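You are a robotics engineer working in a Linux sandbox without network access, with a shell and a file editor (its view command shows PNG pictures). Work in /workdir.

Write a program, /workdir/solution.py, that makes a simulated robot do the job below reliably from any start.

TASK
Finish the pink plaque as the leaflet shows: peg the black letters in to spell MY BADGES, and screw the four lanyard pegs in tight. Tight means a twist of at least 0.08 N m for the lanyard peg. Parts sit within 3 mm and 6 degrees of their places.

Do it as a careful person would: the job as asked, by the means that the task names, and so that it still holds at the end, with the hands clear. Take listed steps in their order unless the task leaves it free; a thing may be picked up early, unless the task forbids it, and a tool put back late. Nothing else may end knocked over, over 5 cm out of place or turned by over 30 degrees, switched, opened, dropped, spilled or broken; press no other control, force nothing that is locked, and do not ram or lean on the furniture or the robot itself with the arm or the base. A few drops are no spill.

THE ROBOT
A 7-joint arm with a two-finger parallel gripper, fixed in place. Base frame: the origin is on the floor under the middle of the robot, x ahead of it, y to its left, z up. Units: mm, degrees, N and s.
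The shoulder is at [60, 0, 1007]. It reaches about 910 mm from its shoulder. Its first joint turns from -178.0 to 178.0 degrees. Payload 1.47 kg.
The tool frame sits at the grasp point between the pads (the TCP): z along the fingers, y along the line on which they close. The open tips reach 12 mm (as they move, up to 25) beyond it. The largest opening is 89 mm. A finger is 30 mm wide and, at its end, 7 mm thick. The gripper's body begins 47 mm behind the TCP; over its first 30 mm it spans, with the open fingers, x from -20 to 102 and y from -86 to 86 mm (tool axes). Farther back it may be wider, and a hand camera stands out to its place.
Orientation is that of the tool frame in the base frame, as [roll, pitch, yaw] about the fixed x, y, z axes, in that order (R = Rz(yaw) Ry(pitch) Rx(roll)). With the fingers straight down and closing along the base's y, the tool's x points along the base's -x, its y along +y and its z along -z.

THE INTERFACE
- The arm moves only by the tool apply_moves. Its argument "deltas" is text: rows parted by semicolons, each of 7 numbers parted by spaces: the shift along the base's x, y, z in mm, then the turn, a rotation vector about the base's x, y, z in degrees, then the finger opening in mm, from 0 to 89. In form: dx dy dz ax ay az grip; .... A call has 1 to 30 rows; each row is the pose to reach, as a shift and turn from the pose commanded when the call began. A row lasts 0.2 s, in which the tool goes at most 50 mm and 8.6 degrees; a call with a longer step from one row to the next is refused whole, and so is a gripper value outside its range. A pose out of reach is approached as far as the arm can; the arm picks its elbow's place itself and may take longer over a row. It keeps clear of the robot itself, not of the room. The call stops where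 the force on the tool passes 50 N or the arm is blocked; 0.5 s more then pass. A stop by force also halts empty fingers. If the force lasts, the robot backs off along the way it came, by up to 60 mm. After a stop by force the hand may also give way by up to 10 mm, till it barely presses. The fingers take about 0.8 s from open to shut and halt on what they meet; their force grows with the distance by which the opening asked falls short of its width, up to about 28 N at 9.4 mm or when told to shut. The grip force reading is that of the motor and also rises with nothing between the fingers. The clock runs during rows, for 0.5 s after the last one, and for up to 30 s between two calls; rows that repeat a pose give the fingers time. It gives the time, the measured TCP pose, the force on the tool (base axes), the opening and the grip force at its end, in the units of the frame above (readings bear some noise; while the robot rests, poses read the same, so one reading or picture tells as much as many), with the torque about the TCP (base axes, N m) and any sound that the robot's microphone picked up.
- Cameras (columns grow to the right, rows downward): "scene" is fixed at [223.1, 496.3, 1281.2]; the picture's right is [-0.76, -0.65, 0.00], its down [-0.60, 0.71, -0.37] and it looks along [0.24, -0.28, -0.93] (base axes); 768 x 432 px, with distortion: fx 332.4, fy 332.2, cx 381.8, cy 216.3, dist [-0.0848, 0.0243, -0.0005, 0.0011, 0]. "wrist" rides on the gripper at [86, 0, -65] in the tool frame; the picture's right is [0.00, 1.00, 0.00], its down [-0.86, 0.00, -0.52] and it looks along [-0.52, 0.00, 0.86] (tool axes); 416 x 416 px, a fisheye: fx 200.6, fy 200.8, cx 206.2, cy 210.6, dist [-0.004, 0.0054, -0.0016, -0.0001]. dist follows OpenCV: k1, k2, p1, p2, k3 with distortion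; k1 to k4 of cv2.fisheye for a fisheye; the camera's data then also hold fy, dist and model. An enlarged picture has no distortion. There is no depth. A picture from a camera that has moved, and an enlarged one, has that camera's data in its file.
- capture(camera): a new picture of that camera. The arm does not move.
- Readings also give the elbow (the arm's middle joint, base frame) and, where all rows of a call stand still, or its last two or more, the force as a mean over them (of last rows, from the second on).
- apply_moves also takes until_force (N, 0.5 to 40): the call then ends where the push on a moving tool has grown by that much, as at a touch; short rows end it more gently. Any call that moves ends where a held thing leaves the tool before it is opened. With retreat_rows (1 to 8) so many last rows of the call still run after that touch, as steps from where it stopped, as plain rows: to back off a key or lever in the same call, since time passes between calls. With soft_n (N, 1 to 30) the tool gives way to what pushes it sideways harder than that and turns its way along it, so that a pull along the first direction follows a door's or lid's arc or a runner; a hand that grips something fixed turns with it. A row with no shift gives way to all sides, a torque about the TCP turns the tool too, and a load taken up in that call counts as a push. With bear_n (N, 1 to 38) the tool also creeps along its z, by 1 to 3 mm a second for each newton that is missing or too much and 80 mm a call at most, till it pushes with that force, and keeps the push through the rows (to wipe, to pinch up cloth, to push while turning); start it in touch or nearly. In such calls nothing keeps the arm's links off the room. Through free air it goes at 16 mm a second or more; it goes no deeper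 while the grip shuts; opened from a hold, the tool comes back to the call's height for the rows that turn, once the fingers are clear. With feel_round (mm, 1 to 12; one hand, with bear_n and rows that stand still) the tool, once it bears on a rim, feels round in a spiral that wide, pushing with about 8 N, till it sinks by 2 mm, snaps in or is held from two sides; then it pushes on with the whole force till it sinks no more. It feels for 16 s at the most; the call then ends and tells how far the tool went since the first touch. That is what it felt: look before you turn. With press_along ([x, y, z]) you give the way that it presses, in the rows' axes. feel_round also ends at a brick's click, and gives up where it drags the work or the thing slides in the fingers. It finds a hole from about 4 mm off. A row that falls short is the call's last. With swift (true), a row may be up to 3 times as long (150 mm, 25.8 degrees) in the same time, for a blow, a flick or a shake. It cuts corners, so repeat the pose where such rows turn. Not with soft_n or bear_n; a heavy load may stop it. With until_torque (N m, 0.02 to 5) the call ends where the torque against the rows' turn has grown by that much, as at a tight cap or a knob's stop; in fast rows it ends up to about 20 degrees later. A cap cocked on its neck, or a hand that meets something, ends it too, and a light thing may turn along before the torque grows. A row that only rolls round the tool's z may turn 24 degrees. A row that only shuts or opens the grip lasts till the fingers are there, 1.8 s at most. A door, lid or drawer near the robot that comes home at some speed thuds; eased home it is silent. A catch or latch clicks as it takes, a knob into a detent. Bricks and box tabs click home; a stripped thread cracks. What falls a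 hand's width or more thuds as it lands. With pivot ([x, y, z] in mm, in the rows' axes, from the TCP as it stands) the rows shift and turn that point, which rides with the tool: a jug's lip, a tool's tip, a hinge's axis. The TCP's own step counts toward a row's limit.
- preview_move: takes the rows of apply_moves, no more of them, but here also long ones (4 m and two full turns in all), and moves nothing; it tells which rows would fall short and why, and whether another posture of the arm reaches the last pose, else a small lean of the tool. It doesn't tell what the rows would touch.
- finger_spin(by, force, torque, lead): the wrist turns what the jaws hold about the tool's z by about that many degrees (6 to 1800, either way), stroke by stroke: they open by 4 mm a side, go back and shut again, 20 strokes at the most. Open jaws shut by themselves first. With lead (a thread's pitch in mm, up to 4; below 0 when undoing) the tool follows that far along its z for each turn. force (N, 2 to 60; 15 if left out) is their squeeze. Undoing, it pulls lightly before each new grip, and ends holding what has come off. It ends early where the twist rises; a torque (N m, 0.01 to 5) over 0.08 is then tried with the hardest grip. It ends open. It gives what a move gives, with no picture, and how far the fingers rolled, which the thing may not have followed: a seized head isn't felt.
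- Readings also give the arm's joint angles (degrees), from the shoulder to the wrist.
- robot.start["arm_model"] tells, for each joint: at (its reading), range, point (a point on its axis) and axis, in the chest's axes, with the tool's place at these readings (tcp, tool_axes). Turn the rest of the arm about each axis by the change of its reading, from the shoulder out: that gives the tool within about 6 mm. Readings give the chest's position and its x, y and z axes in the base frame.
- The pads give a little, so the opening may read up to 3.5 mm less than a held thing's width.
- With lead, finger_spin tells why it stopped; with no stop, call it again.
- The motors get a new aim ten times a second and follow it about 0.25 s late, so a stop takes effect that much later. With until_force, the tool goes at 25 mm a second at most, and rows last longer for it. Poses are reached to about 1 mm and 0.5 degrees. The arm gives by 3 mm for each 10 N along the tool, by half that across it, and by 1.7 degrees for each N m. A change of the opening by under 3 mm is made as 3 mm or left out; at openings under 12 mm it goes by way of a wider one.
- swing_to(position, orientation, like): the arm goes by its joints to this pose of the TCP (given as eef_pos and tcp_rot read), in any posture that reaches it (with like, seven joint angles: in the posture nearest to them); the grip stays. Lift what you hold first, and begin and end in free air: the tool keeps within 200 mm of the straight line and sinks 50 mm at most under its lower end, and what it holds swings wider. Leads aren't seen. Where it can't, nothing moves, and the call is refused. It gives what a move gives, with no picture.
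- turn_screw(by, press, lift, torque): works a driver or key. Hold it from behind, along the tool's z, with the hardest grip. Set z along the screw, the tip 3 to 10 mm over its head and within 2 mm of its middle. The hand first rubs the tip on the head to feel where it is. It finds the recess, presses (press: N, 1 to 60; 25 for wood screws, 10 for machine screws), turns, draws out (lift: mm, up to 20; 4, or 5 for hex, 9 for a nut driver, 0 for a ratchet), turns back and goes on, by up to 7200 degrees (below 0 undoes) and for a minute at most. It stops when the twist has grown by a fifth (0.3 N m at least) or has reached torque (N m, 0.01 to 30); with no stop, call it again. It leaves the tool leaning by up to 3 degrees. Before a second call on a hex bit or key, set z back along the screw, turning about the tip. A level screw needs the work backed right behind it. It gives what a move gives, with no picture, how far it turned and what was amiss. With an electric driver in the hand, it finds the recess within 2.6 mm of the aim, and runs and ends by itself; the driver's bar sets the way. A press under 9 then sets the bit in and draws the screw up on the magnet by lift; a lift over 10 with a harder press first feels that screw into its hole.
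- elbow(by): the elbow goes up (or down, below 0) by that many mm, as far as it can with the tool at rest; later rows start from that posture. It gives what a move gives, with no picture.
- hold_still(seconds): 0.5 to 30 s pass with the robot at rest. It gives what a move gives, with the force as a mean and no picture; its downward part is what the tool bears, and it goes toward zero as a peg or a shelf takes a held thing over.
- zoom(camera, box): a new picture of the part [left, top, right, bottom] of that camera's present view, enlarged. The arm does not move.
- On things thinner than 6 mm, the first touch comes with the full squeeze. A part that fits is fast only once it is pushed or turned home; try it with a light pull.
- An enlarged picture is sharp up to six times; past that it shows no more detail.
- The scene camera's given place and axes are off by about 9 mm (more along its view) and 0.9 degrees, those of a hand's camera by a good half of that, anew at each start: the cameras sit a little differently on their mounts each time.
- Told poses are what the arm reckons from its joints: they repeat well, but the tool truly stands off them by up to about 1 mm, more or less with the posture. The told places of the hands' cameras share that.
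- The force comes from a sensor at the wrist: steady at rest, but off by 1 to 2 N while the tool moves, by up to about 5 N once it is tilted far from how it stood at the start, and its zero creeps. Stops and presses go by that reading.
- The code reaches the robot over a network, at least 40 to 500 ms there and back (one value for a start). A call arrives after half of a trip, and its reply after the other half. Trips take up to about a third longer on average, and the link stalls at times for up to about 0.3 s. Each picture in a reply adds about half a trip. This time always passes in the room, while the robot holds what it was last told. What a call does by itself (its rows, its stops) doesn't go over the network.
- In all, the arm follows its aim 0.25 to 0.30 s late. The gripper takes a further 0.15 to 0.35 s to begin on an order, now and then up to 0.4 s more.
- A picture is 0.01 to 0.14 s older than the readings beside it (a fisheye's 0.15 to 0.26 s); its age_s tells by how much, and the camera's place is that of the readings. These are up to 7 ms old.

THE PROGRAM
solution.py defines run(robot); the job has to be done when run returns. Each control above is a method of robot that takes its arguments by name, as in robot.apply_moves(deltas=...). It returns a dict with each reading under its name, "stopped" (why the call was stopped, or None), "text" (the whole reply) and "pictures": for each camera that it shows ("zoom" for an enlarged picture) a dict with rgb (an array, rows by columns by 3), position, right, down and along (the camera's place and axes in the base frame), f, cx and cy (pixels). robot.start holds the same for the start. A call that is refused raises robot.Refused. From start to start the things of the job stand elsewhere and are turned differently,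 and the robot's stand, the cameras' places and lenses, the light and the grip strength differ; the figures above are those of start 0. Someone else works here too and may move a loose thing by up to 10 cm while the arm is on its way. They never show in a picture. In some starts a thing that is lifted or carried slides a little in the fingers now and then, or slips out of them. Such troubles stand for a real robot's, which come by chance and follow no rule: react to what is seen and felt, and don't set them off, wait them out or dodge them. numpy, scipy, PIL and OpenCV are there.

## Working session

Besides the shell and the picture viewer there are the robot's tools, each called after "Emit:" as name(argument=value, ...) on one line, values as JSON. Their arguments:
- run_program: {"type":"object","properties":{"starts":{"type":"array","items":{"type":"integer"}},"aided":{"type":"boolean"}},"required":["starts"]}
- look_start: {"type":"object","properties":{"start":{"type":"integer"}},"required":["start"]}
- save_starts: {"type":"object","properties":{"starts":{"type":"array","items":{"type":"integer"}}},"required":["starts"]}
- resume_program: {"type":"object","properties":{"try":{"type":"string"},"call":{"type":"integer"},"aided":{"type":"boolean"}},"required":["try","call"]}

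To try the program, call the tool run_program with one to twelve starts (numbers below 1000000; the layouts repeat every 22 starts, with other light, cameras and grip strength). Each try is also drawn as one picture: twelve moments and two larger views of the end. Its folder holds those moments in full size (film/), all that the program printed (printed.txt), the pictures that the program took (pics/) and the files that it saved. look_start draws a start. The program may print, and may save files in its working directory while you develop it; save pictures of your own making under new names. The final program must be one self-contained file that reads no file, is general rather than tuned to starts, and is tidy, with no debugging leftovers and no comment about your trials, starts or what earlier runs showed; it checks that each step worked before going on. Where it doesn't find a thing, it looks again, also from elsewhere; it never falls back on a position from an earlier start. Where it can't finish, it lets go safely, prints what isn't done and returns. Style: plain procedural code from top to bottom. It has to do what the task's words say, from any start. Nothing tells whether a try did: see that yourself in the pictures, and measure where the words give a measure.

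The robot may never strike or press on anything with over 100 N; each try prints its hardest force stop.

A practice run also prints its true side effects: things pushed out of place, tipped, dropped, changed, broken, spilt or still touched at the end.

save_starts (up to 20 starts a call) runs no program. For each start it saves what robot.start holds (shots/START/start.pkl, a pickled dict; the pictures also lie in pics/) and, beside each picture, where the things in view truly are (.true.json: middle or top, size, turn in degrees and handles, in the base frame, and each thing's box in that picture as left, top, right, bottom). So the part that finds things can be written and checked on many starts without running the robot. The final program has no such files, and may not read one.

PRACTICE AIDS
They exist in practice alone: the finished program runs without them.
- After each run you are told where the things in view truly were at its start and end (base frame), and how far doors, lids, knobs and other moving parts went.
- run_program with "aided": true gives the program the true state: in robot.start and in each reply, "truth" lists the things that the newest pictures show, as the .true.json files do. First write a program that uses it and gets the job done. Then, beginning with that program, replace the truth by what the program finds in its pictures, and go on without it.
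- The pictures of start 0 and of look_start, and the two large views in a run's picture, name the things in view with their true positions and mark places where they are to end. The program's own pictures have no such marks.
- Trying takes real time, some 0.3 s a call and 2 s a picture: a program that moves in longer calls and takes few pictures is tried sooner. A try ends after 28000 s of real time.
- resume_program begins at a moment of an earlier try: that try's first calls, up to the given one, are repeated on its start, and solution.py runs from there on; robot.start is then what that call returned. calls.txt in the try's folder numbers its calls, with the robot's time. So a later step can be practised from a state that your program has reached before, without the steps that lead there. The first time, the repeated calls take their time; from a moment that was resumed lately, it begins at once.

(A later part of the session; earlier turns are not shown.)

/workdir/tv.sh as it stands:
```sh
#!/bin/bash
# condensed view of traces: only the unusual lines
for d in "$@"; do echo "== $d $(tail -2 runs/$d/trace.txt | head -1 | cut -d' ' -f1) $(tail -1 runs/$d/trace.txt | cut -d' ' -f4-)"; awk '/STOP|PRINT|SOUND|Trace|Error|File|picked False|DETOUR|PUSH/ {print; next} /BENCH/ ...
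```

Emit:
run_program(starts=[110,114,116,119,123,125,127,128,129,131,111,126], aided=true)

```text
start 110: the program ran to its end; ended at 1911 s after 1034 calls; force stops 0; side effects: none; picture: runs/024_start110/film.png
truly, at the start (base frame, mm): pink badge plaque middle [587.0, 401.0, 750.0], turned -46.0 degrees; thick letter m middle [422.0, 363.0, 758.0], turned -51.0 degrees; thick letter y middle [440.0, 261.0, 752.0], turned 162.0 degrees; thick letter b middle [308.0, 590.0, 747.0], turned -47.0 degrees; thick letter a middle [844.0, 203.0, 749.0], turned 117.0 degrees; thick letter d middle [576.0, 209.0, 758.0], turned -38.0 degrees; thick letter g middle [266.0, 437.0, 753.0], turned -135.0 degrees; thick letter e middle [364.0, 315.0, 750.0], turned -9.0 degrees; thick letter s middle [371.0, 414.0, 758.0], turned -31.0 degrees; lanyard peg middle [642.0, 50.0, 751.0], turned -96.0 degrees; lanyard peg middle [576.0, 77.0, 751.0], turned -117.0 degrees; lanyard peg middle [705.0, -13.0, 751.0], turned -111.0 degrees; lanyard peg middle [752.0, 17.0, 751.0], turned -132.0 degrees; drying strip middle [447.0, 337.0, 748.0], turned -45.0 degrees; drying block middle [709.0, 76.0, 748.0], turned -45.0 degrees
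truly, at the end (base frame, mm): pink badge plaque middle [583.0, 401.0, 750.0], turned -46.0 degrees; thick letter m middle [475.0, 551.0, 761.0], turned -46.0 degrees; thick letter y middle [514.0, 511.0, 761.0], turned -46.0 degrees; thick letter b middle [563.0, 459.0, 761.0], turned -46.0 degrees; thick letter a middle [599.0, 422.0, 761.0], turned -46.0 degrees; thick letter d middle [635.0, 385.0, 761.0], turned -46.0 degrees; thick letter g middle [669.0, 349.0, 761.0], turned -46.0 degrees; thick letter e middle [703.0, 314.0, 761.0], turned -46.0 degrees; thick letter s middle [735.0, 282.0, 761.0], turned -46.0 degrees; lanyard peg middle [591.0, 333.0, 776.0], turned -81.0 degrees; lanyard peg middle [438.0, 491.0, 776.0], turned 110.0 degrees; lanyard peg middle [515.0, 412.0, 776.0], turned -156.0 degrees; lanyard peg middle [667.0, 253.0, 776.0], turned 133.0 degrees; drying strip middle [448.0, 338.0, 748.0], turned -45.0 degrees; plaque leaflet middle [807.0, 520.0, 873.0], turned -55.0 degrees
truly, parts that move: red gift box right inner wall turns from 90 (shut) to 0 (open) degrees: 0 at the start, 0 to 0 on the way, 0 at the end; red gift box right front ear turns from 90 (shut) to 0 (open) degrees: -0 at the start, -0 to -0 on the way, -0 at the end; red gift box right outer wall turns from 90 (shut) to 0 (open) degrees: 0 at the start, 0 to 0 on the way, 0 at the end; red gift box right wall top turns from 90 (shut) to 0 (open) degrees: 0 at the start, 0 to 0 on the way, 0 at the end
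Setback in seat_part: it slipped out of the fingers.
Setback in seat_part: it is not where it was.
Setback in seat_part: the arm found no way.
Setback in seat_part: it slipped out of the fingers.
Setback in seat_part: it slipped out of the fingers.
Setback in seat_part: it slipped out of the fingers.
All letters are in and all pegs are tight.

start 114: the program ran to its end; ended at 1912 s after 852 calls; force stops 0; side effects: none; picture: runs/024_start114/film.png
truly, at the start (base frame, mm): pink badge plaque middle [506.0, 277.0, 750.0], turned -42.0 degrees; thick letter m middle [351.0, 221.0, 758.0], turned -51.0 degrees; thick letter y middle [455.0, 118.0, 758.0], turned -55.0 degrees; thick letter b middle [247.0, 326.0, 758.0], turned -57.0 degrees; thick letter a middle [791.0, 67.0, 749.0], turned 64.0 degrees; thick letter d middle [505.0, 68.0, 758.0], turned -38.0 degrees; thick letter g middle [114.0, 455.0, 750.0], turned -63.0 degrees; thick letter e middle [349.0, 126.0, 750.0], turned 40.0 degrees; thick letter s middle [253.0, 232.0, 749.0], turned -89.0 degrees; lanyard peg middle [703.0, -82.0, 751.0], turned 78.0 degrees; lanyard peg middle [397.0, 65.0, 751.0], turned 63.0 degrees; lanyard peg middle [456.0, -9.0, 751.0], turned -134.0 degrees; lanyard peg middle [524.0, -57.0, 751.0], turned 76.0 degrees; drying strip middle [377.0, 196.0, 748.0], turned -45.0 degrees; little name plaque middle [181.0, 571.0, 749.0], turned 39.0 degrees; red gift box right inner wall middle [40.0, 603.0, 741.0], turned to 0.0 degrees (shut 90.0, open 0.0)
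truly, at the end (base frame, mm): pink badge plaque middle [506.0, 276.0, 750.0], turned -42.0 degrees; thick letter m middle [389.0, 418.0, 761.0], turned -42.0 degrees; thick letter y middle [430.0, 380.0, 761.0], turned -42.0 degrees; thick letter b middle [483.0, 332.0, 761.0], turned -42.0 degrees; thick letter a middle [521.0, 297.0, 761.0], turned -42.0 degrees; thick letter d middle [560.0, 262.0, 761.0], turned -42.0 degrees; thick letter g middle [596.0, 229.0, 761.0], turned -42.0 degrees; thick letter e middle [632.0, 196.0, 761.0], turned -42.0 degrees; thick letter s middle [666.0, 166.0, 761.0], turned -43.0 degrees; lanyard peg middle [600.0, 134.0, 776.0], turned -40.0 degrees; lanyard peg middle [519.0, 208.0, 776.0], turned 47.0 degrees; lanyard peg middle [437.0, 281.0, 776.0], turned 30.0 degrees; lanyard peg middle [356.0, 355.0, 776.0], turned 97.0 degrees; drying strip middle [376.0, 196.0, 748.0], turned -45.0 degrees; plaque leaflet middle [659.0, 467.0, 873.0], turned -53.0 degrees
truly, parts that move: red gift box right inner wall turns from 90 (shut) to 0 (open) degrees: 0 at the start, 0 to 0 on the way, 0 at the end; red gift box right wall top turns from 90 (shut) to 0 (open) degrees: 0 at the start, 0 to 0 on the way, 0 at the end; red gift box right front ear turns from 90 (shut) to 0 (open) degrees: -0 at the start, -0 to -0 on the way, -0 at the end; red gift box right back ear turns from 90 (shut) to 0 (open) degrees: 0 at the start, 0 to 0 on the way, 0 at the end
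Setback in seat_part: it slipped out of the fingers.
Setback in seat_part: it slipped out of the fingers.
Setback in seat_part: it slipped out of the fingers.
Setback in seat_part: it is not where it was.
All letters are in and all pegs are tight.

start 116: the program ran to its end; ended at 1695 s after 817 calls; force stops 0; side effects: none; picture: runs/024_start116/film.png
truly, at the start (base frame, mm): pink badge plaque middle [517.0, 344.0, 750.0], turned -49.0 degrees; thick letter m middle [351.0, 292.0, 758.0], turned -51.0 degrees; thick letter y middle [455.0, 189.0, 758.0], turned -55.0 degrees; thick letter b middle [208.0, 547.0, 747.0], turned -151.0 degrees; thick letter a middle [558.0, 86.0, 758.0], turned -58.0 degrees; thick letter d middle [505.0, 138.0, 758.0], turned -38.0 degrees; thick letter g middle [108.0, 523.0, 750.0], turned 13.0 degrees; thick letter e middle [273.0, 268.0, 750.0], turned 72.0 degrees; thick letter s middle [216.0, 356.0, 751.0], turned 37.0 degrees; lanyard peg middle [807.0, 163.0, 751.0], turned -18.0 degrees; lanyard peg middle [390.0, 132.0, 751.0], turned -101.0 degrees; lanyard peg middle [708.0, 91.0, 751.0], turned 78.0 degrees; lanyard peg middle [530.0, 19.0, 751.0], turned 64.0 degrees; little name plaque middle [181.0, 641.0, 749.0], turned 39.0 degrees; red gift box right inner wall middle [40.0, 674.0, 741.0], turned to 0.0 degrees (shut 90.0, open 0.0); red gift box right front ear middle [-57.0, 659.0, 741.0], turned to -0.0 degrees (shut 90.0, open 0.0)
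truly, at the end (base frame, mm): pink badge plaque middle [515.0, 341.0, 750.0], turned -48.0 degrees; thick letter m middle [414.0, 495.0, 761.0], turned -48.0 degrees; thick letter y middle [451.0, 453.0, 761.0], turned -48.0 degrees; thick letter b middle [498.0, 400.0, 761.0], turned -48.0 degrees; thick letter a middle [532.0, 361.0, 761.0], turned -49.0 degrees; thick letter d middle [567.0, 322.0, 761.0], turned -48.0 degrees; thick letter g middle [599.0, 285.0, 761.0], turned -49.0 degrees; thick letter e middle [632.0, 248.0, 761.0], turned -48.0 degrees; thick letter s middle [661.0, 215.0, 761.0], turned -48.0 degrees; lanyard peg middle [375.0, 436.0, 776.0], turned -75.0 degrees; lanyard peg middle [447.0, 354.0, 776.0], turned -41.0 degrees; lanyard peg middle [520.0, 272.0, 776.0], turned -30.0 degrees; lanyard peg middle [593.0, 190.0, 776.0], turned 121.0 degrees; drying strip middle [377.0, 267.0, 748.0], turned -45.0 degrees; plaque leaflet middle [724.0, 512.0, 873.0], turned -38.0 degrees
truly, parts that move: red gift box right inner wall turns from 90 (shut) to 0 (open) degrees: 0 at the start, 0 to 0 on the way, 0 at the end; red gift box right front ear turns from 90 (shut) to 0 (open) degrees: -0 at the start, -0 to -0 on the way, -0 at the end; red gift box right wall top turns from 90 (shut) to 0 (open) degrees: 0 at the start, 0 to 0 on the way, 0 at the end
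Setback in seat_part: it slipped out of the fingers.
Setback in seat_part: it slipped out of the fingers.
All letters are in and all pegs are tight.

start 119: the program ran to its end; ended at 1436 s after 743 calls; force stops 0; side effects: none; picture: runs/024_start119/film.png
truly, at the start (base frame, mm): pink badge plaque middle [505.0, 274.0, 750.0], turned -46.0 degrees; thick letter m middle [351.0, 221.0, 758.0], turned -51.0 degrees; thick letter y middle [455.0, 118.0, 758.0], turned -55.0 degrees; thick letter b middle [127.0, 442.0, 747.0], turned -86.0 degrees; thick letter a middle [558.0, 15.0, 758.0], turned -58.0 degrees; thick letter d middle [505.0, 67.0, 758.0], turned -38.0 degrees; thick letter g middle [315.0, 571.0, 750.0], turned 101.0 degrees; thick letter e middle [393.0, 75.0, 750.0], turned 23.0 degrees; thick letter s middle [306.0, 170.0, 750.0], turned 52.0 degrees; lanyard peg middle [786.0, 78.0, 751.0], turned -97.0 degrees; lanyard peg middle [633.0, -132.0, 751.0], turned -51.0 degrees; lanyard peg middle [542.0, -98.0, 751.0], turned -168.0 degrees; lanyard peg middle [467.0, -11.0, 751.0], turned -68.0 degrees; little name plaque middle [182.0, 571.0, 749.0], turned 39.0 degrees; red gift box right inner wall middle [40.0, 603.0, 741.0], turned to 0.0 degrees (shut 90.0, open 0.0); red gift box right wall top middle [21.0, 622.0, 741.0], turned to 0.0 degrees (shut 90.0, open 0.0)
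truly, at the end (base frame, mm): pink badge plaque middle [502.0, 269.0, 750.0], turned -47.0 degrees; thick letter m middle [395.0, 420.0, 761.0], turned -46.0 degrees; thick letter y middle [434.0, 379.0, 761.0], turned -46.0 degrees; thick letter b middle [483.0, 328.0, 761.0], turned -47.0 degrees; thick letter a middle [518.0, 290.0, 761.0], turned -46.0 degrees; thick letter d middle [555.0, 252.0, 761.0], turned -47.0 degrees; thick letter g middle [589.0, 216.0, 761.0], turned -47.0 degrees; thick letter e middle [622.0, 181.0, 761.0], turned -46.0 degrees; thick letter s middle [653.0, 148.0, 761.0], turned -46.0 degrees; lanyard peg middle [358.0, 360.0, 776.0], turned -107.0 degrees; lanyard peg middle [434.0, 280.0, 776.0], turned -12.0 degrees; lanyard peg middle [510.0, 200.0, 776.0], turned -48.0 degrees; lanyard peg middle [586.0, 120.0, 776.0], turned -44.0 degrees; drying strip middle [377.0, 196.0, 748.0], turned -45.0 degrees; plaque leaflet middle [643.0, 491.0, 873.0], turned -29.0 degrees
truly, parts that move: red gift box right inner wall turns from 90 (shut) to 0 (open) degrees: 0 at the start, 0 to 0 on the way, 0 at the end; red gift box right wall top turns from 90 (shut) to 0 (open) degrees: 0 at the start, 0 to 0 on the way, 0 at the end; red gift box right front ear turns from 90 (shut) to 0 (open) degrees: -0 at the start, -0 to -0 on the way, -0 at the end; red gift box right back ear turns from 90 (shut) to 0 (open) degrees: 0 at the start, 0 to 0 on the way, 0 at the end
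Setback in seat_part: it slipped out of the fingers.
Setback in seat_part: it slipped out of the fingers.
All letters are in and all pegs are tight.

start 123: the program ran to its end; ended at 1780 s after 794 calls; force stops 0; side effects: none; picture: runs/024_start123/film.png
truly, at the start (base frame, mm): pink badge plaque middle [410.0, 465.0, 750.0], turned -41.0 degrees; thick letter m middle [316.0, 328.0, 758.0], turned -51.0 degrees; thick letter y middle [455.0, 57.0, 748.0], turned -140.0 degrees; thick letter b middle [212.0, 432.0, 758.0], turned -57.0 degrees; thick letter a middle [522.0, 121.0, 758.0], turned -58.0 degrees; thick letter d middle [702.0, 260.0, 748.0], turned 31.0 degrees; thick letter g middle [84.0, 580.0, 750.0], turned -106.0 degrees; thick letter e middle [366.0, 277.0, 758.0], turned -34.0 degrees; thick letter s middle [236.0, 322.0, 750.0], turned -135.0 degrees; lanyard peg middle [626.0, 127.0, 751.0], turned 136.0 degrees; lanyard peg middle [590.0, 169.0, 751.0], turned 137.0 degrees; lanyard peg middle [642.0, -35.0, 750.0], turned -51.0 degrees; lanyard peg middle [689.0, 95.0, 751.0], turned 58.0 degrees; drying strip middle [341.0, 302.0, 748.0], turned -45.0 degrees; plaque leaflet middle [754.0, 458.0, 873.0], turned -38.0 degrees; little name plaque middle [146.0, 677.0, 749.0], turned 39.0 degrees
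truly, at the end (base frame, mm): pink badge plaque middle [409.0, 463.0, 750.0], turned -41.0 degrees; thick letter m middle [288.0, 603.0, 761.0], turned -41.0 degrees; thick letter y middle [330.0, 566.0, 761.0], turned -41.0 degrees; thick letter b middle [384.0, 520.0, 761.0], turned -41.0 degrees; thick letter a middle [423.0, 486.0, 761.0], turned -41.0 degrees; thick letter d middle [463.0, 451.0, 761.0], turned -41.0 degrees; thick letter g middle [500.0, 419.0, 761.0], turned -41.0 degrees; thick letter e middle [537.0, 387.0, 761.0], turned -41.0 degrees; thick letter s middle [570.0, 358.0, 761.0], turned -41.0 degrees; lanyard peg middle [340.0, 468.0, 776.0], turned 148.0 degrees; lanyard peg middle [506.0, 323.0, 776.0], turned -19.0 degrees; lanyard peg middle [423.0, 395.0, 776.0], turned -50.0 degrees; lanyard peg middle [257.0, 540.0, 776.0], turned -27.0 degrees; drying strip middle [342.0, 302.0, 748.0], turned -45.0 degrees; little name plaque middle [146.0, 677.0, 749.0], turned 39.0 degrees
truly, parts that move: red gift box right inner wall turns from 90 (shut) to 0 (open) degrees: 0 at the start, 0 to 0 on the way, 0 at the end; red gift box right wall top turns from 90 (shut) to 0 (open) degrees: 0 at the start, 0 to 0 on the way, 0 at the end; red gift box right front ear turns from 90 (shut) to 0 (open) degrees: -0 at the start, -0 to -0 on the way, -0 at the end; red gift box right outer wall turns from 90 (shut) to 0 (open) degrees: 0 at the start, 0 to 0 on the way, 0 at the end
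Setback in seat_part: it slipped out of the fingers.
Setback in seat_part: it slipped out of the fingers.
Setback in seat_part: it slipped out of the fingers.
All letters are in and all pegs are tight.

start 125: the program ran to its end; ended at 1910 s after 1000 calls; force stops 0; side effects: none; picture: runs/024_start125/film.png
truly, at the start (base frame, mm): pink badge plaque middle [555.0, 459.0, 750.0], turned -50.0 degrees; thick letter m middle [294.0, 390.0, 750.0], turned 116.0 degrees; thick letter y middle [467.0, 192.0, 748.0], turned -160.0 degrees; thick letter b middle [374.0, 318.0, 747.0], turned 40.0 degrees; thick letter a middle [593.0, 192.0, 758.0], turned -58.0 degrees; thick letter d middle [769.0, 161.0, 748.0], turned -103.0 degrees; thick letter g middle [269.0, 689.0, 750.0], turned 72.0 degrees; thick letter e middle [437.0, 347.0, 758.0], turned -34.0 degrees; thick letter s middle [136.0, 578.0, 750.0], turned 110.0 degrees; lanyard peg middle [568.0, 76.0, 751.0], turned -129.0 degrees; lanyard peg middle [732.0, 78.0, 751.0], turned 78.0 degrees; lanyard peg middle [419.0, 243.0, 751.0], turned -122.0 degrees; lanyard peg middle [650.0, 46.0, 751.0], turned 176.0 degrees; drying strip middle [412.0, 373.0, 748.0], turned -45.0 degrees
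truly, at the end (base frame, mm): pink badge plaque middle [551.0, 459.0, 750.0], turned -50.0 degrees; thick letter m middle [454.0, 616.0, 761.0], turned -50.0 degrees; thick letter y middle [490.0, 573.0, 761.0], turned -50.0 degrees; thick letter b middle [536.0, 518.0, 761.0], turned -51.0 degrees; thick letter a middle [568.0, 478.0, 761.0], turned -50.0 degrees; thick letter d middle [602.0, 438.0, 761.0], turned -50.0 degrees; thick letter g middle [633.0, 401.0, 761.0], turned -50.0 degrees; thick letter e middle [665.0, 362.0, 761.0], turned -50.0 degrees; thick letter s middle [693.0, 329.0, 761.0], turned -50.0 degrees; lanyard peg middle [413.0, 559.0, 776.0], turned 6.0 degrees; lanyard peg middle [624.0, 305.0, 776.0], turned -59.0 degrees; lanyard peg middle [483.0, 474.0, 776.0], turned -97.0 degrees; lanyard peg middle [554.0, 389.0, 776.0], turned -39.0 degrees; drying strip middle [412.0, 373.0, 748.0], turned -45.0 degrees; plaque leaflet middle [806.0, 533.0, 873.0], turned -40.0 degrees
truly, parts that move: red gift box right inner wall turns from 90 (shut) to 0 (open) degrees: 0 at the start, 0 to 0 on the way, 0 at the end; red gift box right wall top turns from 90 (shut) to 0 (open) degrees: 0 at the start, 0 to 0 on the way, 0 at the end; red gift box right front ear turns from 90 (shut) to 0 (open) degrees: -0 at the start, -0 to -0 on the way, -0 at the end; red gift box right back ear turns from 90 (shut) to 0 (open) degrees: 0 at the start, 0 to 0 on the way, 0 at the end; red gift box right outer wall turns from 90 (shut) to 0 (open) degrees: 0 at the start, 0 to 0 on the way, 0 at the end
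Setback in seat_part: it slipped out of the fingers.
Setback in seat_part: it is not where it was.
Setback in seat_part: it is not where it was.
Setback in seat_part: it slipped out of the fingers.
Setback in seat_part: it slipped out of the fingers.
All letters are in and all pegs are tight.

start 127: the program ran to its end; ended at 1622 s after 881 calls; force stops 0; side effects: none; picture: runs/024_start127/film.png
truly, at the start (base frame, mm): pink badge plaque middle [572.0, 353.0, 750.0], turned -42.0 degrees; thick letter m middle [288.0, 320.0, 750.0], turned -152.0 degrees; thick letter y middle [546.0, 59.0, 749.0], turned -49.0 degrees; thick letter b middle [318.0, 397.0, 758.0], turned -57.0 degrees; thick letter a middle [589.0, 13.0, 749.0], turned -126.0 degrees; thick letter d middle [576.0, 138.0, 758.0], turned -38.0 degrees; thick letter g middle [173.0, 533.0, 750.0], turned 129.0 degrees; thick letter e middle [445.0, 171.0, 750.0], turned -133.0 degrees; thick letter s middle [336.0, 591.0, 750.0], turned 173.0 degrees; lanyard peg middle [674.0, 5.0, 772.0], turned -45.0 degrees; lanyard peg middle [659.0, -40.0, 751.0], turned -46.0 degrees; lanyard peg middle [728.0, -70.0, 751.0], turned -71.0 degrees; lanyard peg middle [797.0, 125.0, 751.0], turned -113.0 degrees; drying strip middle [448.0, 267.0, 748.0], turned -45.0 degrees
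truly, at the end (base frame, mm): pink badge plaque middle [569.0, 352.0, 750.0], turned -42.0 degrees; thick letter m middle [450.0, 494.0, 761.0], turned -42.0 degrees; thick letter y middle [492.0, 456.0, 761.0], turned -43.0 degrees; thick letter b middle [545.0, 409.0, 761.0], turned -42.0 degrees; thick letter a middle [584.0, 375.0, 761.0], turned -42.0 degrees; thick letter d middle [623.0, 340.0, 761.0], turned -42.0 degrees; thick letter g middle [659.0, 307.0, 761.0], turned -42.0 degrees; thick letter e middle [696.0, 274.0, 761.0], turned -42.0 degrees; thick letter s middle [729.0, 245.0, 761.0], turned -42.0 degrees; lanyard peg middle [419.0, 431.0, 776.0], turned -164.0 degrees; lanyard peg middle [500.0, 358.0, 776.0], turned -47.0 degrees; lanyard peg middle [582.0, 284.0, 776.0], turned 156.0 degrees; lanyard peg middle [664.0, 211.0, 776.0], turned -41.0 degrees; drying strip middle [448.0, 267.0, 748.0], turned -45.0 degrees; plaque leaflet middle [841.0, 398.0, 873.0], turned -49.0 degrees
truly, parts that move: red gift box right inner wall turns from 90 (shut) to 0 (open) degrees: 0 at the start, 0 to 0 on the way, 0 at the end; red gift box right wall top turns from 90 (shut) to 0 (open) degrees: 0 at the start, 0 to 0 on the way, 0 at the end; red gift box right front ear turns from 90 (shut) to 0 (open) degrees: -0 at the start, -0 to -0 on the way, -0 at the end; red gift box right outer wall turns from 90 (shut) to 0 (open) degrees: 0 at the start, 0 to 0 on the way, 0 at the end
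Setback in seat_part: it slipped out of the fingers.
Setback in seat_part: it slipped out of the fingers.
All letters are in and all pegs are tight.

start 128: the program ran to its end; ended at 1650 s after 866 calls; force stops 0; side effects: none; picture: runs/024_start128/film.png
truly, at the start (base frame, mm): pink badge plaque middle [403.0, 388.0, 750.0], turned -47.0 degrees; thick letter m middle [201.0, 261.0, 750.0], turned 35.0 degrees; thick letter y middle [354.0, 226.0, 758.0], turned -54.0 degrees; thick letter b middle [173.0, 603.0, 747.0], turned -140.0 degrees; thick letter a middle [428.0, 53.0, 749.0], turned 58.0 degrees; thick letter d middle [357.0, 115.0, 748.0], turned -41.0 degrees; thick letter g middle [105.0, 397.0, 752.0], turned 115.0 degrees; thick letter e middle [261.0, 199.0, 750.0], turned -147.0 degrees; thick letter s middle [198.0, 378.0, 758.0], turned -30.0 degrees; lanyard peg middle [568.0, -37.0, 751.0], turned 71.0 degrees; lanyard peg middle [492.0, -49.0, 751.0], turned -65.0 degrees; lanyard peg middle [691.0, 101.0, 751.0], turned -48.0 degrees; lanyard peg middle [721.0, 196.0, 751.0], turned -58.0 degrees; drying strip middle [276.0, 302.0, 748.0], turned -44.0 degrees; drying block middle [541.0, 58.0, 748.0], turned -43.0 degrees
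truly, at the end (base frame, mm): pink badge plaque middle [401.0, 388.0, 750.0], turned -46.0 degrees; thick letter m middle [294.0, 538.0, 761.0], turned -46.0 degrees; thick letter y middle [332.0, 498.0, 761.0], turned -47.0 degrees; thick letter b middle [381.0, 446.0, 761.0], turned -46.0 degrees; thick letter a middle [417.0, 408.0, 761.0], turned -46.0 degrees; thick letter d middle [453.0, 371.0, 761.0], turned -46.0 degrees; thick letter g middle [487.0, 335.0, 761.0], turned -46.0 degrees; thick letter e middle [521.0, 299.0, 761.0], turned -46.0 degrees; thick letter s middle [552.0, 267.0, 761.0], turned -46.0 degrees; lanyard peg middle [332.0, 398.0, 776.0], turned 167.0 degrees; lanyard peg middle [257.0, 478.0, 776.0], turned 0.0 degrees; lanyard peg middle [408.0, 319.0, 776.0], turned 8.0 degrees; lanyard peg middle [484.0, 239.0, 776.0], turned 29.0 degrees; drying strip middle [276.0, 302.0, 748.0], turned -44.0 degrees; plaque leaflet middle [594.0, 548.0, 873.0], turned -49.0 degrees
truly, parts that move: red gift box right inner wall turns from 90 (shut) to 0 (open) degrees: 0 at the start, 0 to 0 on the way, 0 at the end; red gift box right wall top turns from 90 (shut) to 0 (open) degrees: 0 at the start, 0 to 0 on the way, 0 at the end; red gift box right front ear turns from 90 (shut) to 0 (open) degrees: -0 at the start, -0 to -0 on the way, -0 at the end; red gift box right back ear turns from 90 (shut) to 0 (open) degrees: 0 at the start, 0 to 0 on the way, 0 at the end
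Setback in seat_part: it slipped out of the fingers.
Setback in seat_part: it slipped out of the fingers.
Setback in seat_part: it is not where it was.
All letters are in and all pegs are tight.

start 129: the program ran to its end; ended at 2780 s after 1655 calls; force stops 0; side effects: plaque peg4 on the floor; picture: runs/024_start129/film.png
truly, at the start (base frame, mm): pink badge plaque middle [397.0, 449.0, 750.0], turned -46.0 degrees; thick letter m middle [199.0, 350.0, 750.0], turned 147.0 degrees; thick letter y middle [301.0, 234.0, 749.0], turned 127.0 degrees; thick letter b middle [118.0, 528.0, 758.0], turned -56.0 degrees; thick letter a middle [432.0, 220.0, 758.0], turned -57.0 degrees; thick letter d middle [379.0, 272.0, 758.0], turned -37.0 degrees; thick letter g middle [22.0, 601.0, 753.0], turned -124.0 degrees; thick letter e middle [251.0, 295.0, 750.0], turned -120.0 degrees; thick letter s middle [88.0, 457.0, 750.0], turned 129.0 degrees; lanyard peg middle [734.0, 280.0, 751.0], turned 56.0 degrees; lanyard peg middle [439.0, 79.0, 751.0], turned -167.0 degrees; lanyard peg middle [553.0, 18.0, 750.0], turned -48.0 degrees; lanyard peg middle [377.0, 167.0, 751.0], turned -116.0 degrees; little name plaque middle [76.0, 747.0, 749.0], turned 39.0 degrees; drying strip middle [249.0, 400.0, 748.0], turned -44.0 degrees; red gift box right inner wall middle [-66.0, 780.0, 741.0], turned to 0.0 degrees (shut 90.0, open 0.0)
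truly, at the end (base frame, mm): pink badge plaque middle [396.0, 448.0, 750.0], turned -46.0 degrees; thick letter m middle [287.0, 597.0, 761.0], turned -46.0 degrees; thick letter y middle [327.0, 557.0, 761.0], turned -46.0 degrees; thick letter b middle [376.0, 507.0, 761.0], turned -46.0 degrees; thick letter a middle [412.0, 469.0, 761.0], turned -45.0 degrees; thick letter d middle [449.0, 432.0, 761.0], turned -46.0 degrees; thick letter g middle [483.0, 397.0, 761.0], turned -46.0 degrees; thick letter e middle [517.0, 362.0, 761.0], turned -46.0 degrees; thick letter s middle [549.0, 330.0, 761.0], turned -45.0 degrees; lanyard peg middle [328.0, 458.0, 776.0], turned -51.0 degrees; lanyard peg middle [251.0, 537.0, 776.0], turned -177.0 degrees; lanyard peg middle [405.0, 380.0, 776.0], turned 92.0 degrees; drying strip middle [249.0, 400.0, 748.0], turned -44.0 degrees; plaque leaflet middle [526.0, 667.0, 873.0], turned -39.0 degrees; drying block middle [532.0, 111.0, 748.0], turned -45.0 degrees
truly, parts that move: red gift box right inner wall turns from 90 (shut) to 0 (open) degrees: 0 at the start, 0 to 0 on the way, 0 at the end; red gift box right wall top turns from 90 (shut) to 0 (open) degrees: 0 at the start, 0 to 0 on the way, 0 at the end; red gift box right front ear turns from 90 (shut) to 0 (open) degrees: -0 at the start, -0 to -0 on the way, -0 at the end
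Setback in seat_part: it slipped out of the fingers.
Setback in seat_part: it is not where it was.
Setback in seat_part: it slipped out of the fingers.
Setback in seat_part: it slipped out of the fingers.
Setback in seat_part: the lanyard peg was not found.
Setback in seat_part: the lanyard peg was not found.
Setback in seat_part: the lanyard peg was not found.
Setback in seat_part: the lanyard peg was not found.
Setback in seat_part: the lanyard peg was not found.
Setback in seat_part: the lanyard peg was not found.
Setback in seat_part: the lanyard peg was not found.
Setback in seat_part: the lanyard peg was not found.
Setback in seat_part: the lanyard peg was not found.
Not done: lanyard peg

start 131: the program ran to its end; ended at 1908 s after 854 calls; force stops 0; side effects: none; picture: runs/024_start131/film.png
truly, at the start (base frame, mm): pink badge plaque middle [506.0, 465.0, 750.0], turned -44.0 degrees; thick letter m middle [445.0, 173.0, 750.0], turned -117.0 degrees; thick letter y middle [461.0, 308.0, 758.0], turned -55.0 degrees; thick letter b middle [115.0, 520.0, 747.0], turned -109.0 degrees; thick letter a middle [728.0, 239.0, 749.0], turned -153.0 degrees; thick letter d middle [511.0, 257.0, 758.0], turned -38.0 degrees; thick letter g middle [164.0, 459.0, 750.0], turned 65.0 degrees; thick letter e middle [522.0, 106.0, 750.0], turned 69.0 degrees; thick letter s middle [272.0, 371.0, 750.0], turned -98.0 degrees; lanyard peg middle [731.0, 112.0, 751.0], turned 63.0 degrees; lanyard peg middle [628.0, 148.0, 751.0], turned 103.0 degrees; lanyard peg middle [707.0, 49.0, 751.0], turned -27.0 degrees; lanyard peg middle [549.0, 19.0, 749.0], turned -109.0 degrees; drying strip middle [384.0, 386.0, 748.0], turned -45.0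 degrees
truly, at the end (base frame, mm): pink badge plaque middle [505.0, 465.0, 750.0], turned -44.0 degrees; thick letter m middle [393.0, 611.0, 761.0], turned -44.0 degrees; thick letter y middle [432.0, 572.0, 761.0], turned -44.0 degrees; thick letter b middle [483.0, 522.0, 761.0], turned -45.0 degrees; thick letter a middle [520.0, 486.0, 761.0], turned -44.0 degrees; thick letter d middle [558.0, 450.0, 761.0], turned -44.0 degrees; thick letter g middle [593.0, 415.0, 761.0], turned -44.0 degrees; thick letter e middle [628.0, 382.0, 761.0], turned -44.0 degrees; thick letter s middle [660.0, 350.0, 761.0], turned -44.0 degrees; lanyard peg middle [436.0, 473.0, 776.0], turned -29.0 degrees; lanyard peg middle [515.0, 396.0, 776.0], turned 41.0 degrees; lanyard peg middle [594.0, 320.0, 776.0], turned -62.0 degrees; lanyard peg middle [358.0, 550.0, 776.0], turned -19.0 degrees; drying strip middle [384.0, 386.0, 748.0], turned -45.0 degrees; plaque leaflet middle [677.0, 609.0, 873.0], turned -50.0 degrees
truly, parts that move: red gift box right inner wall turns from 90 (shut) to 0 (open) degrees: 0 at the start, 0 to 0 on the way, 0 at the end; red gift box right wall top turns from 90 (shut) to 0 (open) degrees: 0 at the start, 0 to 0 on the way, 0 at the end
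Setback in seat_part: it is not where it was.
Setback in seat_part: it slipped out of the fingers.
Setback in seat_part: it slipped out of the fingers.
Setback in seat_part: it slipped out of the fingers.
All letters are in and all pegs are tight.

start 111: the program ran to its end; ended at 1800 s after 894 calls; force stops 0; side effects: none; picture: runs/024_start111/film.png
truly, at the start (base frame, mm): pink badge plaque middle [591.0, 352.0, 750.0], turned -46.0 degrees; thick letter m middle [395.0, 328.0, 758.0], turned -52.0 degrees; thick letter y middle [497.0, 223.0, 758.0], turned -56.0 degrees; thick letter b middle [340.0, 258.0, 747.0], turned -73.0 degrees; thick letter a middle [537.0, 39.0, 749.0], turned -159.0 degrees; thick letter d middle [546.0, 172.0, 758.0], turned -39.0 degrees; thick letter g middle [177.0, 500.0, 751.0], turned -131.0 degrees; thick letter e middle [437.0, 169.0, 750.0], turned 130.0 degrees; thick letter s middle [274.0, 361.0, 750.0], turned -119.0 degrees; lanyard peg middle [685.0, 64.0, 751.0], turned -40.0 degrees; lanyard peg middle [636.0, -43.0, 751.0], turned -54.0 degrees; lanyard peg middle [780.0, -7.0, 751.0], turned -179.0 degrees; lanyard peg middle [826.0, 77.0, 751.0], turned -67.0 degrees; drying strip middle [420.0, 302.0, 748.0], turned -46.0 degrees
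truly, at the end (base frame, mm): pink badge plaque middle [588.0, 349.0, 750.0], turned -47.0 degrees; thick letter m middle [481.0, 501.0, 761.0], turned -47.0 degrees; thick letter y middle [520.0, 460.0, 761.0], turned -47.0 degrees; thick letter b middle [569.0, 408.0, 761.0], turned -46.0 degrees; thick letter a middle [604.0, 370.0, 761.0], turned -47.0 degrees; thick letter d middle [640.0, 332.0, 761.0], turned -47.0 degrees; thick letter g middle [673.0, 296.0, 761.0], turned -47.0 degrees; thick letter e middle [707.0, 261.0, 761.0], turned -47.0 degrees; thick letter s middle [738.0, 228.0, 761.0], turned -47.0 degrees; lanyard peg middle [595.0, 281.0, 776.0], turned -39.0 degrees; lanyard peg middle [444.0, 441.0, 776.0], turned -17.0 degrees; lanyard peg middle [670.0, 201.0, 776.0], turned -64.0 degrees; lanyard peg middle [520.0, 361.0, 776.0], turned 159.0 degrees; drying strip middle [420.0, 302.0, 748.0], turned -46.0 degrees; plaque leaflet middle [663.0, 575.0, 873.0], turned -47.0 degrees
truly, parts that move: red gift box right inner wall turns from 90 (shut) to 0 (open) degrees: 0 at the start, 0 to 0 on the way, 0 at the end; red gift box right wall top turns from 90 (shut) to 0 (open) degrees: 0 at the start, 0 to 0 on the way, 0 at the end; red gift box right front ear turns from 90 (shut) to 0 (open) degrees: -0 at the start, -0 to -0 on the way, -0 at the end
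Setback in seat_part: it slipped out of the fingers.
Setback in seat_part: it slipped out of the fingers.
Setback in seat_part: it slipped out of the fingers.
Setback in seat_part: it slipped out of the fingers.
All letters are in and all pegs are tight.

start 126: the program ran to its end; ended at 1865 s after 1014 calls; force stops 0; side effects: none; picture: runs/024_start126/film.png
truly, at the start (base frame, mm): pink badge plaque middle [529.0, 418.0, 750.0], turned -43.0 degrees; thick letter m middle [351.0, 363.0, 758.0], turned -51.0 degrees; thick letter y middle [365.0, 236.0, 749.0], turned 144.0 degrees; thick letter b middle [95.0, 577.0, 747.0], turned 87.0 degrees; thick letter a middle [558.0, 156.0, 758.0], turned -58.0 degrees; thick letter d middle [447.0, 189.0, 753.0], turned -47.0 degrees; thick letter g middle [314.0, 647.0, 750.0], turned -67.0 degrees; thick letter e middle [402.0, 312.0, 758.0], turned -34.0 degrees; thick letter s middle [300.0, 414.0, 758.0], turned -31.0 degrees; lanyard peg middle [724.0, 66.0, 751.0], turned -40.0 degrees; lanyard peg middle [517.0, 95.0, 751.0], turned 72.0 degrees; lanyard peg middle [738.0, 160.0, 751.0], turned -77.0 degrees; lanyard peg middle [638.0, 14.0, 751.0], turned 26.0 degrees; drying block middle [642.0, 86.0, 748.0], turned -48.0 degrees
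truly, at the end (base frame, mm): pink badge plaque middle [538.0, 426.0, 750.0], turned -46.0 degrees; thick letter m middle [429.0, 575.0, 761.0], turned -46.0 degrees; thick letter y middle [468.0, 535.0, 761.0], turned -46.0 degrees; thick letter b middle [518.0, 484.0, 761.0], turned -46.0 degrees; thick letter a middle [553.0, 447.0, 761.0], turned -46.0 degrees; thick letter d middle [590.0, 410.0, 761.0], turned -46.0 degrees; thick letter g middle [625.0, 374.0, 761.0], turned -46.0 degrees; thick letter e middle [659.0, 339.0, 761.0], turned -46.0 degrees; thick letter s middle [690.0, 307.0, 761.0], turned -46.0 degrees; lanyard peg middle [623.0, 278.0, 776.0], turned -61.0 degrees; lanyard peg middle [469.0, 436.0, 776.0], turned -176.0 degrees; lanyard peg middle [393.0, 515.0, 776.0], turned 115.0 degrees; lanyard peg middle [546.0, 357.0, 776.0], turned -73.0 degrees; drying strip middle [377.0, 337.0, 748.0], turned -45.0 degrees; plaque leaflet middle [593.0, 640.0, 873.0], turned -46.0 degrees
truly, parts that move: red gift box right front ear turns from 90 (shut) to 0 (open) degrees: -0 at the start, -0 to -0 on the way, -0 at the end; red gift box right inner wall turns from 90 (shut) to 0 (open) degrees: 0 at the start, 0 to 0 on the way, 0 at the end; red gift box right wall top turns from 90 (shut) to 0 (open) degrees: 0 at the start, 0 to 0 on the way, 0 at the end
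Setback in seat_part: it slipped out of the fingers.
Setback in seat_part: it slipped out of the fingers.
Setback in seat_part: it slipped out of the fingers.
Setback in seat_part: it slipped out of the fingers.
Setback in seat_part: it slipped out of the fingers.
All letters are in and all pegs are tight.
```

```bash
cd /workdir; ./tv.sh 024_start110 024_start126 024_start129 024_start125 024_start131 024_start111| grep -v "^\[.*SURVEY 4" | cut -c1-150; grep -h "widening" runs/024_*/trace.txt; cat runs/024_*/stops.txt | head -30
```

```text
== 024_start110 [1911s real 4044 MB 413
[245s #41 c144] PRINT INJECT channel B [-67.0, -92.0] gap 30.0
[249s #41 c146] PRINT Setback in seat_part: it slipped out of the fingers.
[314s #48 c166] PRINT Setback in seat_part: it is not where it was.
[388s #61 c208] MOVE A DETOUR at [845.0, 204.0, 752.0] tilt 12.0 cost 8.2 w 44.9 theta 20.0 pitch -40.0 roll 0.0 q [14.0, 69.0, 0.0, 55.0, 26.0, 23.0,
[411s #63 c220] PRINT Setback in seat_part: the arm found no way.
[474s #68 c243] MOVE A DETOUR at [844.0, 204.0, 756.0] tilt 14.0 cost 6.4 w 45.0 theta -160.0 pitch 40.0 roll 0.0 q [14.0, 71.0, 0.0, 48.0, 17.0, 30.0
[832s #121 c440] PRINT INJECT channel lanyard peg [-165.0, -93.0] gap 32.0
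[836s #121 c442] PRINT Setback in seat_part: it slipped out of the fingers.
[881s #128 c471] PRINT INJECT channel lanyard peg [-165.0, -93.0] gap 32.0
[885s #128 c473] PRINT Setback in seat_part: it slipped out of the fingers.
[1267s #149 c582] MOVE lanyard peg DETOUR at [635.0, 52.0, 755.0] tilt 82.0 cost 1.4 w 25.9 theta 90.0 pitch -80.0 roll 0.0 q [6.0, 32.0, 0.0, 108.0, 
[1489s #164 c656] MOVE lanyard peg DETOUR at [752.0, 24.0, 756.0] tilt 82.0 cost 6.7 w 50.0 theta 99.0 pitch -73.0 roll -65.0 q [1.0, 53.0, 0.0, 72.0,
[1514s #166 c669] PRINT Setback in seat_part: it slipped out of the fingers.
[1619s #185 c731] SURVEY 14 A*B*D*E*G*M*S*Y*ll*l*l*  [585.4, 400.3, 762.2]
[1619s #185 c731] BENCH A*B*D*E*G*M*S*Y*ll*l*l* 
[1619s #185 c731] MOVE lanyard peg DETOUR at [850.0, -142.0, 755.0] tilt 81.0 cost 7.9 w 50.0 theta 120.0 pitch -90.0 roll -78.0 q [-8.0, 66.0, 0.0, 5
== 024_start126 [1865s real 3931 MB 374
[157s #25 c83] PRINT Setback in seat_part: it slipped out of the fingers.
[312s #48 c166] PRINT INJECT channel B [-67.0, -101.0] gap 48.0
[317s #48 c168] PRINT Setback in seat_part: it slipped out of the fingers.
[343s #53 c183] MOVE B DETOUR at [421.0, 400.0, 750.0] tilt 16.0 cost 3.0 w 43.7 theta 20.0 pitch -16.0 roll 0.0 q [44.0, 36.0, 0.0, 98.0, 9.0, 63.0, 
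[466s #70 c250] PRINT Setback in seat_part: it slipped out of the fingers.
[540s #83 c290] MOVE D DETOUR at [444.0, 189.0, 760.0] tilt 25.0 cost 0.1 w 39.6 theta 0.0 pitch -24.0 roll 0.0 q [22.0, 13.0, 0.0, 135.0, 15.0, 38.0,
[869s #131 c482] PRINT INJECT channel lanyard peg [-165.0, -100.0] gap 45.0
[872s #131 c484] PRINT Setback in seat_part: it slipped out of the fingers.
[919s #138 c512] PRINT INJECT channel lanyard peg [-165.0, -100.0] gap 45.0
[923s #138 c514] PRINT Setback in seat_part: it slipped out of the fingers.
[1118s #151 c569] MOVE lanyard peg DETOUR at [509.0, 94.0, 752.0] tilt 82.0 cost 1.0 w 25.9 theta 90.0 pitch -85.0 roll 0.0 q [12.0, 18.0, 0.0, 130.0,
[1357s #166 c645] MOVE lanyard peg DETOUR at [631.0, 17.0, 752.0] tilt 83.0 cost 3.1 w 50.0 theta -135.0 pitch 45.0 roll -90.0 q [0.0, 40.0, 0.0, 93.0
[1607s #181 c725] MOVE lanyard peg DETOUR at [718.0, 62.0, 751.0] tilt 83.0 cost 4.0 w 50.0 theta -180.0 pitch 0.0 roll -82.0 q [6.0, 52.0, 0.0, 73.0,
== 024_start129 [2780s real 5038 MB 548
[470s #79 c264] MOVE S DETOUR at [88.0, 457.0, 754.0] tilt 2.0 cost 0.8 w 35.1 theta -170.0 pitch 0.0 roll 0.0 q [88.0, 16.0, 0.0, 132.0, -2.0, 33.0, 
[571s #88 c315] PRINT INJECT channel S [191.0, -87.0] gap 19.0
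[575s #88 c317] PRINT Setback in seat_part: it slipped out of the fingers.
[884s #114 c430] PRINT Setback in seat_part: it is not where it was.
[951s #121 c463] PRINT Setback in seat_part: it slipped out of the fingers.
[952s #121 c464]   SOUND heard: thud, thud
[1202s #136 c547] PRINT INJECT channel lanyard peg [55.0, -88.0] gap 23.0
[1206s #136 c549] PRINT Setback in seat_part: it slipped out of the fingers.
[1468s #163 c649] SURVEY 14 A*B*D*E*G*M*S*Y*l*l*l*  [396.3, 448.3, 759.1]
[1468s #163 c649] BENCH A*B*D*E*G*M*S*Y*l*l*l* 
[1468s #163 c649] PRINT Setback in seat_part: the lanyard peg was not found.
[1598s #182 c710] SURVEY 14 A*B*D*E*G*M*S*Y*l*l*l*  [396.4, 448.3, 759.1]
[1598s #182 c710] BENCH A*B*D*E*G*M*S*Y*l*l*l* 
[1598s #182 c710] PRINT Setback in seat_part: the lanyard peg was not found.
[1723s #201 c775] SURVEY 14 A*B*D*E*G*M*S*Y*l*l*l*  [396.5, 448.2, 759.1]
[1723s #201 c775] BENCH A*B*D*E*G*M*S*Y*l*l*l* 
[1723s #201 c775] PRINT Setback in seat_part: the lanyard peg was not found.
[1806s #215 c817] SURVEY 14 A*B*D*E*G*M*S*Y*l*l*l*  [396.4, 448.3, 759.1]
[1806s #215 c817] BENCH A*B*D*E*G*M*S*Y*l*l*l* 
[1912s #230 c869] SURVEY 14 A*B*D*E*G*M*S*Y*l*l*l*  [396.5, 448.4, 759.1]
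[1912s #230 c869] BENCH A*B*D*E*G*M*S*Y*l*l*l* 
[1912s #230 c869] PRINT Setback in seat_part: the lanyard peg was not found.
[2032s #249 c929] SURVEY 14 A*B*D*E*G*M*S*Y*l*l*l*  [396.5, 448.8, 759.1]
[2032s #249 c929] BENCH A*B*D*E*G*M*S*Y*l*l*l* 
[2032s #249 c929] PRINT Setback in seat_part: the lanyard peg was not found.
[2157s #268 c990] SURVEY 14 A*B*D*E*G*M*S*Y*l*l*l*  [396.5, 448.3, 759.1]
[2157s #268 c990] BENCH A*B*D*E*G*M*S*Y*l*l*l* 
[2157s #268 c990] PRINT Setback in seat_part: the lanyard peg was not found.
[2243s #282 c1031] SURVEY 14 A*B*D*E*G*M*S*Y*l*l*l*  [396.6, 448.4, 759.1]
[2243s #282 c1031] BENCH A*B*D*E*G*M*S*Y*l*l*l* 
[2363s #301 c1097] SURVEY 14 A*B*D*E*G*M*S*Y*l*l*l*  [396.5, 448.4, 759.1]
[2363s #301 c1097] BENCH A*B*D*E*G*M*S*Y*l*l*l* 
[2363s #301 c1097] PRINT Setback in seat_part: the lanyard peg was not found.
[2488s #320 c1158] SURVEY 14 A*B*D*E*G*M*S*Y*l*l*l*  [396.6, 448.4, 759.1]
[2488s #320 c1158] BENCH A*B*D*E*G*M*S*Y*l*l*l* 
[2488s #320 c1158] PRINT Setback in seat_part: the lanyard peg was not found.
[2613s #339 c1219] SURVEY 14 A*B*D*E*G*M*S*Y*l*l*l*  [396.5, 448.4, 759.1]
[2613s #339 c1219] BENCH A*B*D*E*G*M*S*Y*l*l*l* 
[2613s #339 c1219] PRINT Setback in seat_part: the lanyard peg was not found.
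[2695s #353 c1262] SURVEY 14 A*B*D*E*G*M*S*Y*l*l*l*  [396.5, 448.3, 759.1]
[2695s #353 c1262] BENCH A*B*D*E*G*M*S*Y*l*l*l* 
[2780s #361 c1294] PRINT Not done: lanyard peg
== 024_start125 [1910s real 4047 MB 391
[379s #57 c199] PRINT INJECT channel D [36.0, -99.0] gap 44.0
[383s #57 c201] PRINT Setback in seat_part: it slipped out of the fingers.
[410s #62 c217] MOVE D DETOUR at [492.0, 374.0, 754.0] tilt 20.0 cost 7.0 w 41.7 theta -4.0 pitch 24.0 roll 9.0 q [44.0, 33.0, 0.0, 106.0, -18.0, 39.0
[723s #110 c396] PRINT Setback in seat_part: it is not where it was.
[781s #117 c421] PRINT Setback in seat_part: it is not where it was.
[859s #124 c457] PRINT INJECT channel lanyard peg [-165.0, -108.0] gap 62.0
[863s #124 c459] PRINT Setback in seat_part: it slipped out of the fingers.
[930s #138 c505] SURVEY 14 A*B*D*E*G*M*S*Y*llll  [553.8, 459.4, 758.9]
[930s #138 c505] BENCH A*B*D*E*G*M*S*Y*llll 
[1183s #149 c568] PRINT INJECT channel lanyard peg [-55.0, -103.0] gap 52.0
[1187s #149 c570] PRINT Setback in seat_part: it slipped out of the fingers.
[1387s #162 c628] MOVE lanyard peg DETOUR at [654.0, 40.0, 751.0] tilt 83.0 cost 3.4 w 50.0 theta -45.0 pitch 45.0 roll 90.0 q [6.0, 35.0, 0.0, 103.0,
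[1633s #177 c708] MOVE lanyard peg DETOUR at [725.0, 74.0, 752.0] tilt 82.0 cost 4.3 w 50.0 theta -180.0 pitch 0.0 roll -82.0 q [6.0, 55.0, 0.0, 67.0,
== 024_start131 [1908s real 3906 MB 354
[188s #25 c79] PRINT Setback in seat_part: it is not where it was.
[256s #32 c111] PRINT INJECT channel M [-183.0, -89.0] gap 23.0
[260s #32 c113] PRINT Setback in seat_part: it slipped out of the fingers.
[1221s #122 c463] MOVE lanyard peg DETOUR at [636.0, 151.0, 754.0] tilt 78.0 cost 4.0 w 50.0 theta -180.0 pitch 0.0 roll -82.0 q [15.0, 35.0, 0.0, 103
[1320s #131 c512] PRINT INJECT channel lanyard peg [55.0, -91.0] gap 29.0
[1324s #131 c514] PRINT Setback in seat_part: it slipped out of the fingers.
[1385s #138 c543] PRINT INJECT channel lanyard peg [55.0, -91.0] gap 29.0
[1390s #138 c545] PRINT Setback in seat_part: it slipped out of the fingers.
[1617s #151 c602] MOVE lanyard peg DETOUR at [700.0, 46.0, 752.0] tilt 82.0 cost 4.5 w 50.0 theta -45.0 pitch 45.0 roll 90.0 q [4.0, 57.0, 0.0, 63.0, 
== 024_start111 [1800s real 3766 MB 356
[223s #33 c111] PRINT INJECT channel Y [-127.0, -99.0] gap 43.0
[227s #33 c113] PRINT Setback in seat_part: it slipped out of the fingers.
[729s #104 c382] PRINT INJECT channel lanyard peg [-165.0, -99.0] gap 43.0
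[732s #104 c384] PRINT Setback in seat_part: it slipped out of the fingers.
[788s #111 c412] PRINT INJECT channel lanyard peg [-165.0, -99.0] gap 43.0
[792s #111 c414] PRINT Setback in seat_part: it slipped out of the fingers.
[1003s #124 c469] MOVE lanyard peg DETOUR at [819.0, 75.0, 752.0] tilt 83.0 cost 1.2 w 25.9 theta 90.0 pitch -70.0 roll 0.0 q [5.0, 63.0, 0.0, 57.0, 1
[1034s #126 c483] PRINT Setback in seat_part: it slipped out of the fingers.
[1260s #139 c549] MOVE lanyard peg DETOUR at [679.0, 59.0, 751.0] tilt 82.0 cost 4.0 w 50.0 theta -180.0 pitch 0.0 roll -82.0 q [6.0, 44.0, 0.0, 87.0,
[1526s #154 c635] MOVE lanyard peg DETOUR at [784.0, -0.0, 751.0] tilt 81.0 cost 4.2 w 50.0 theta -10.0 pitch 0.0 roll 82.0 q [1.0, 57.0, 0.0, 66.0, -
```

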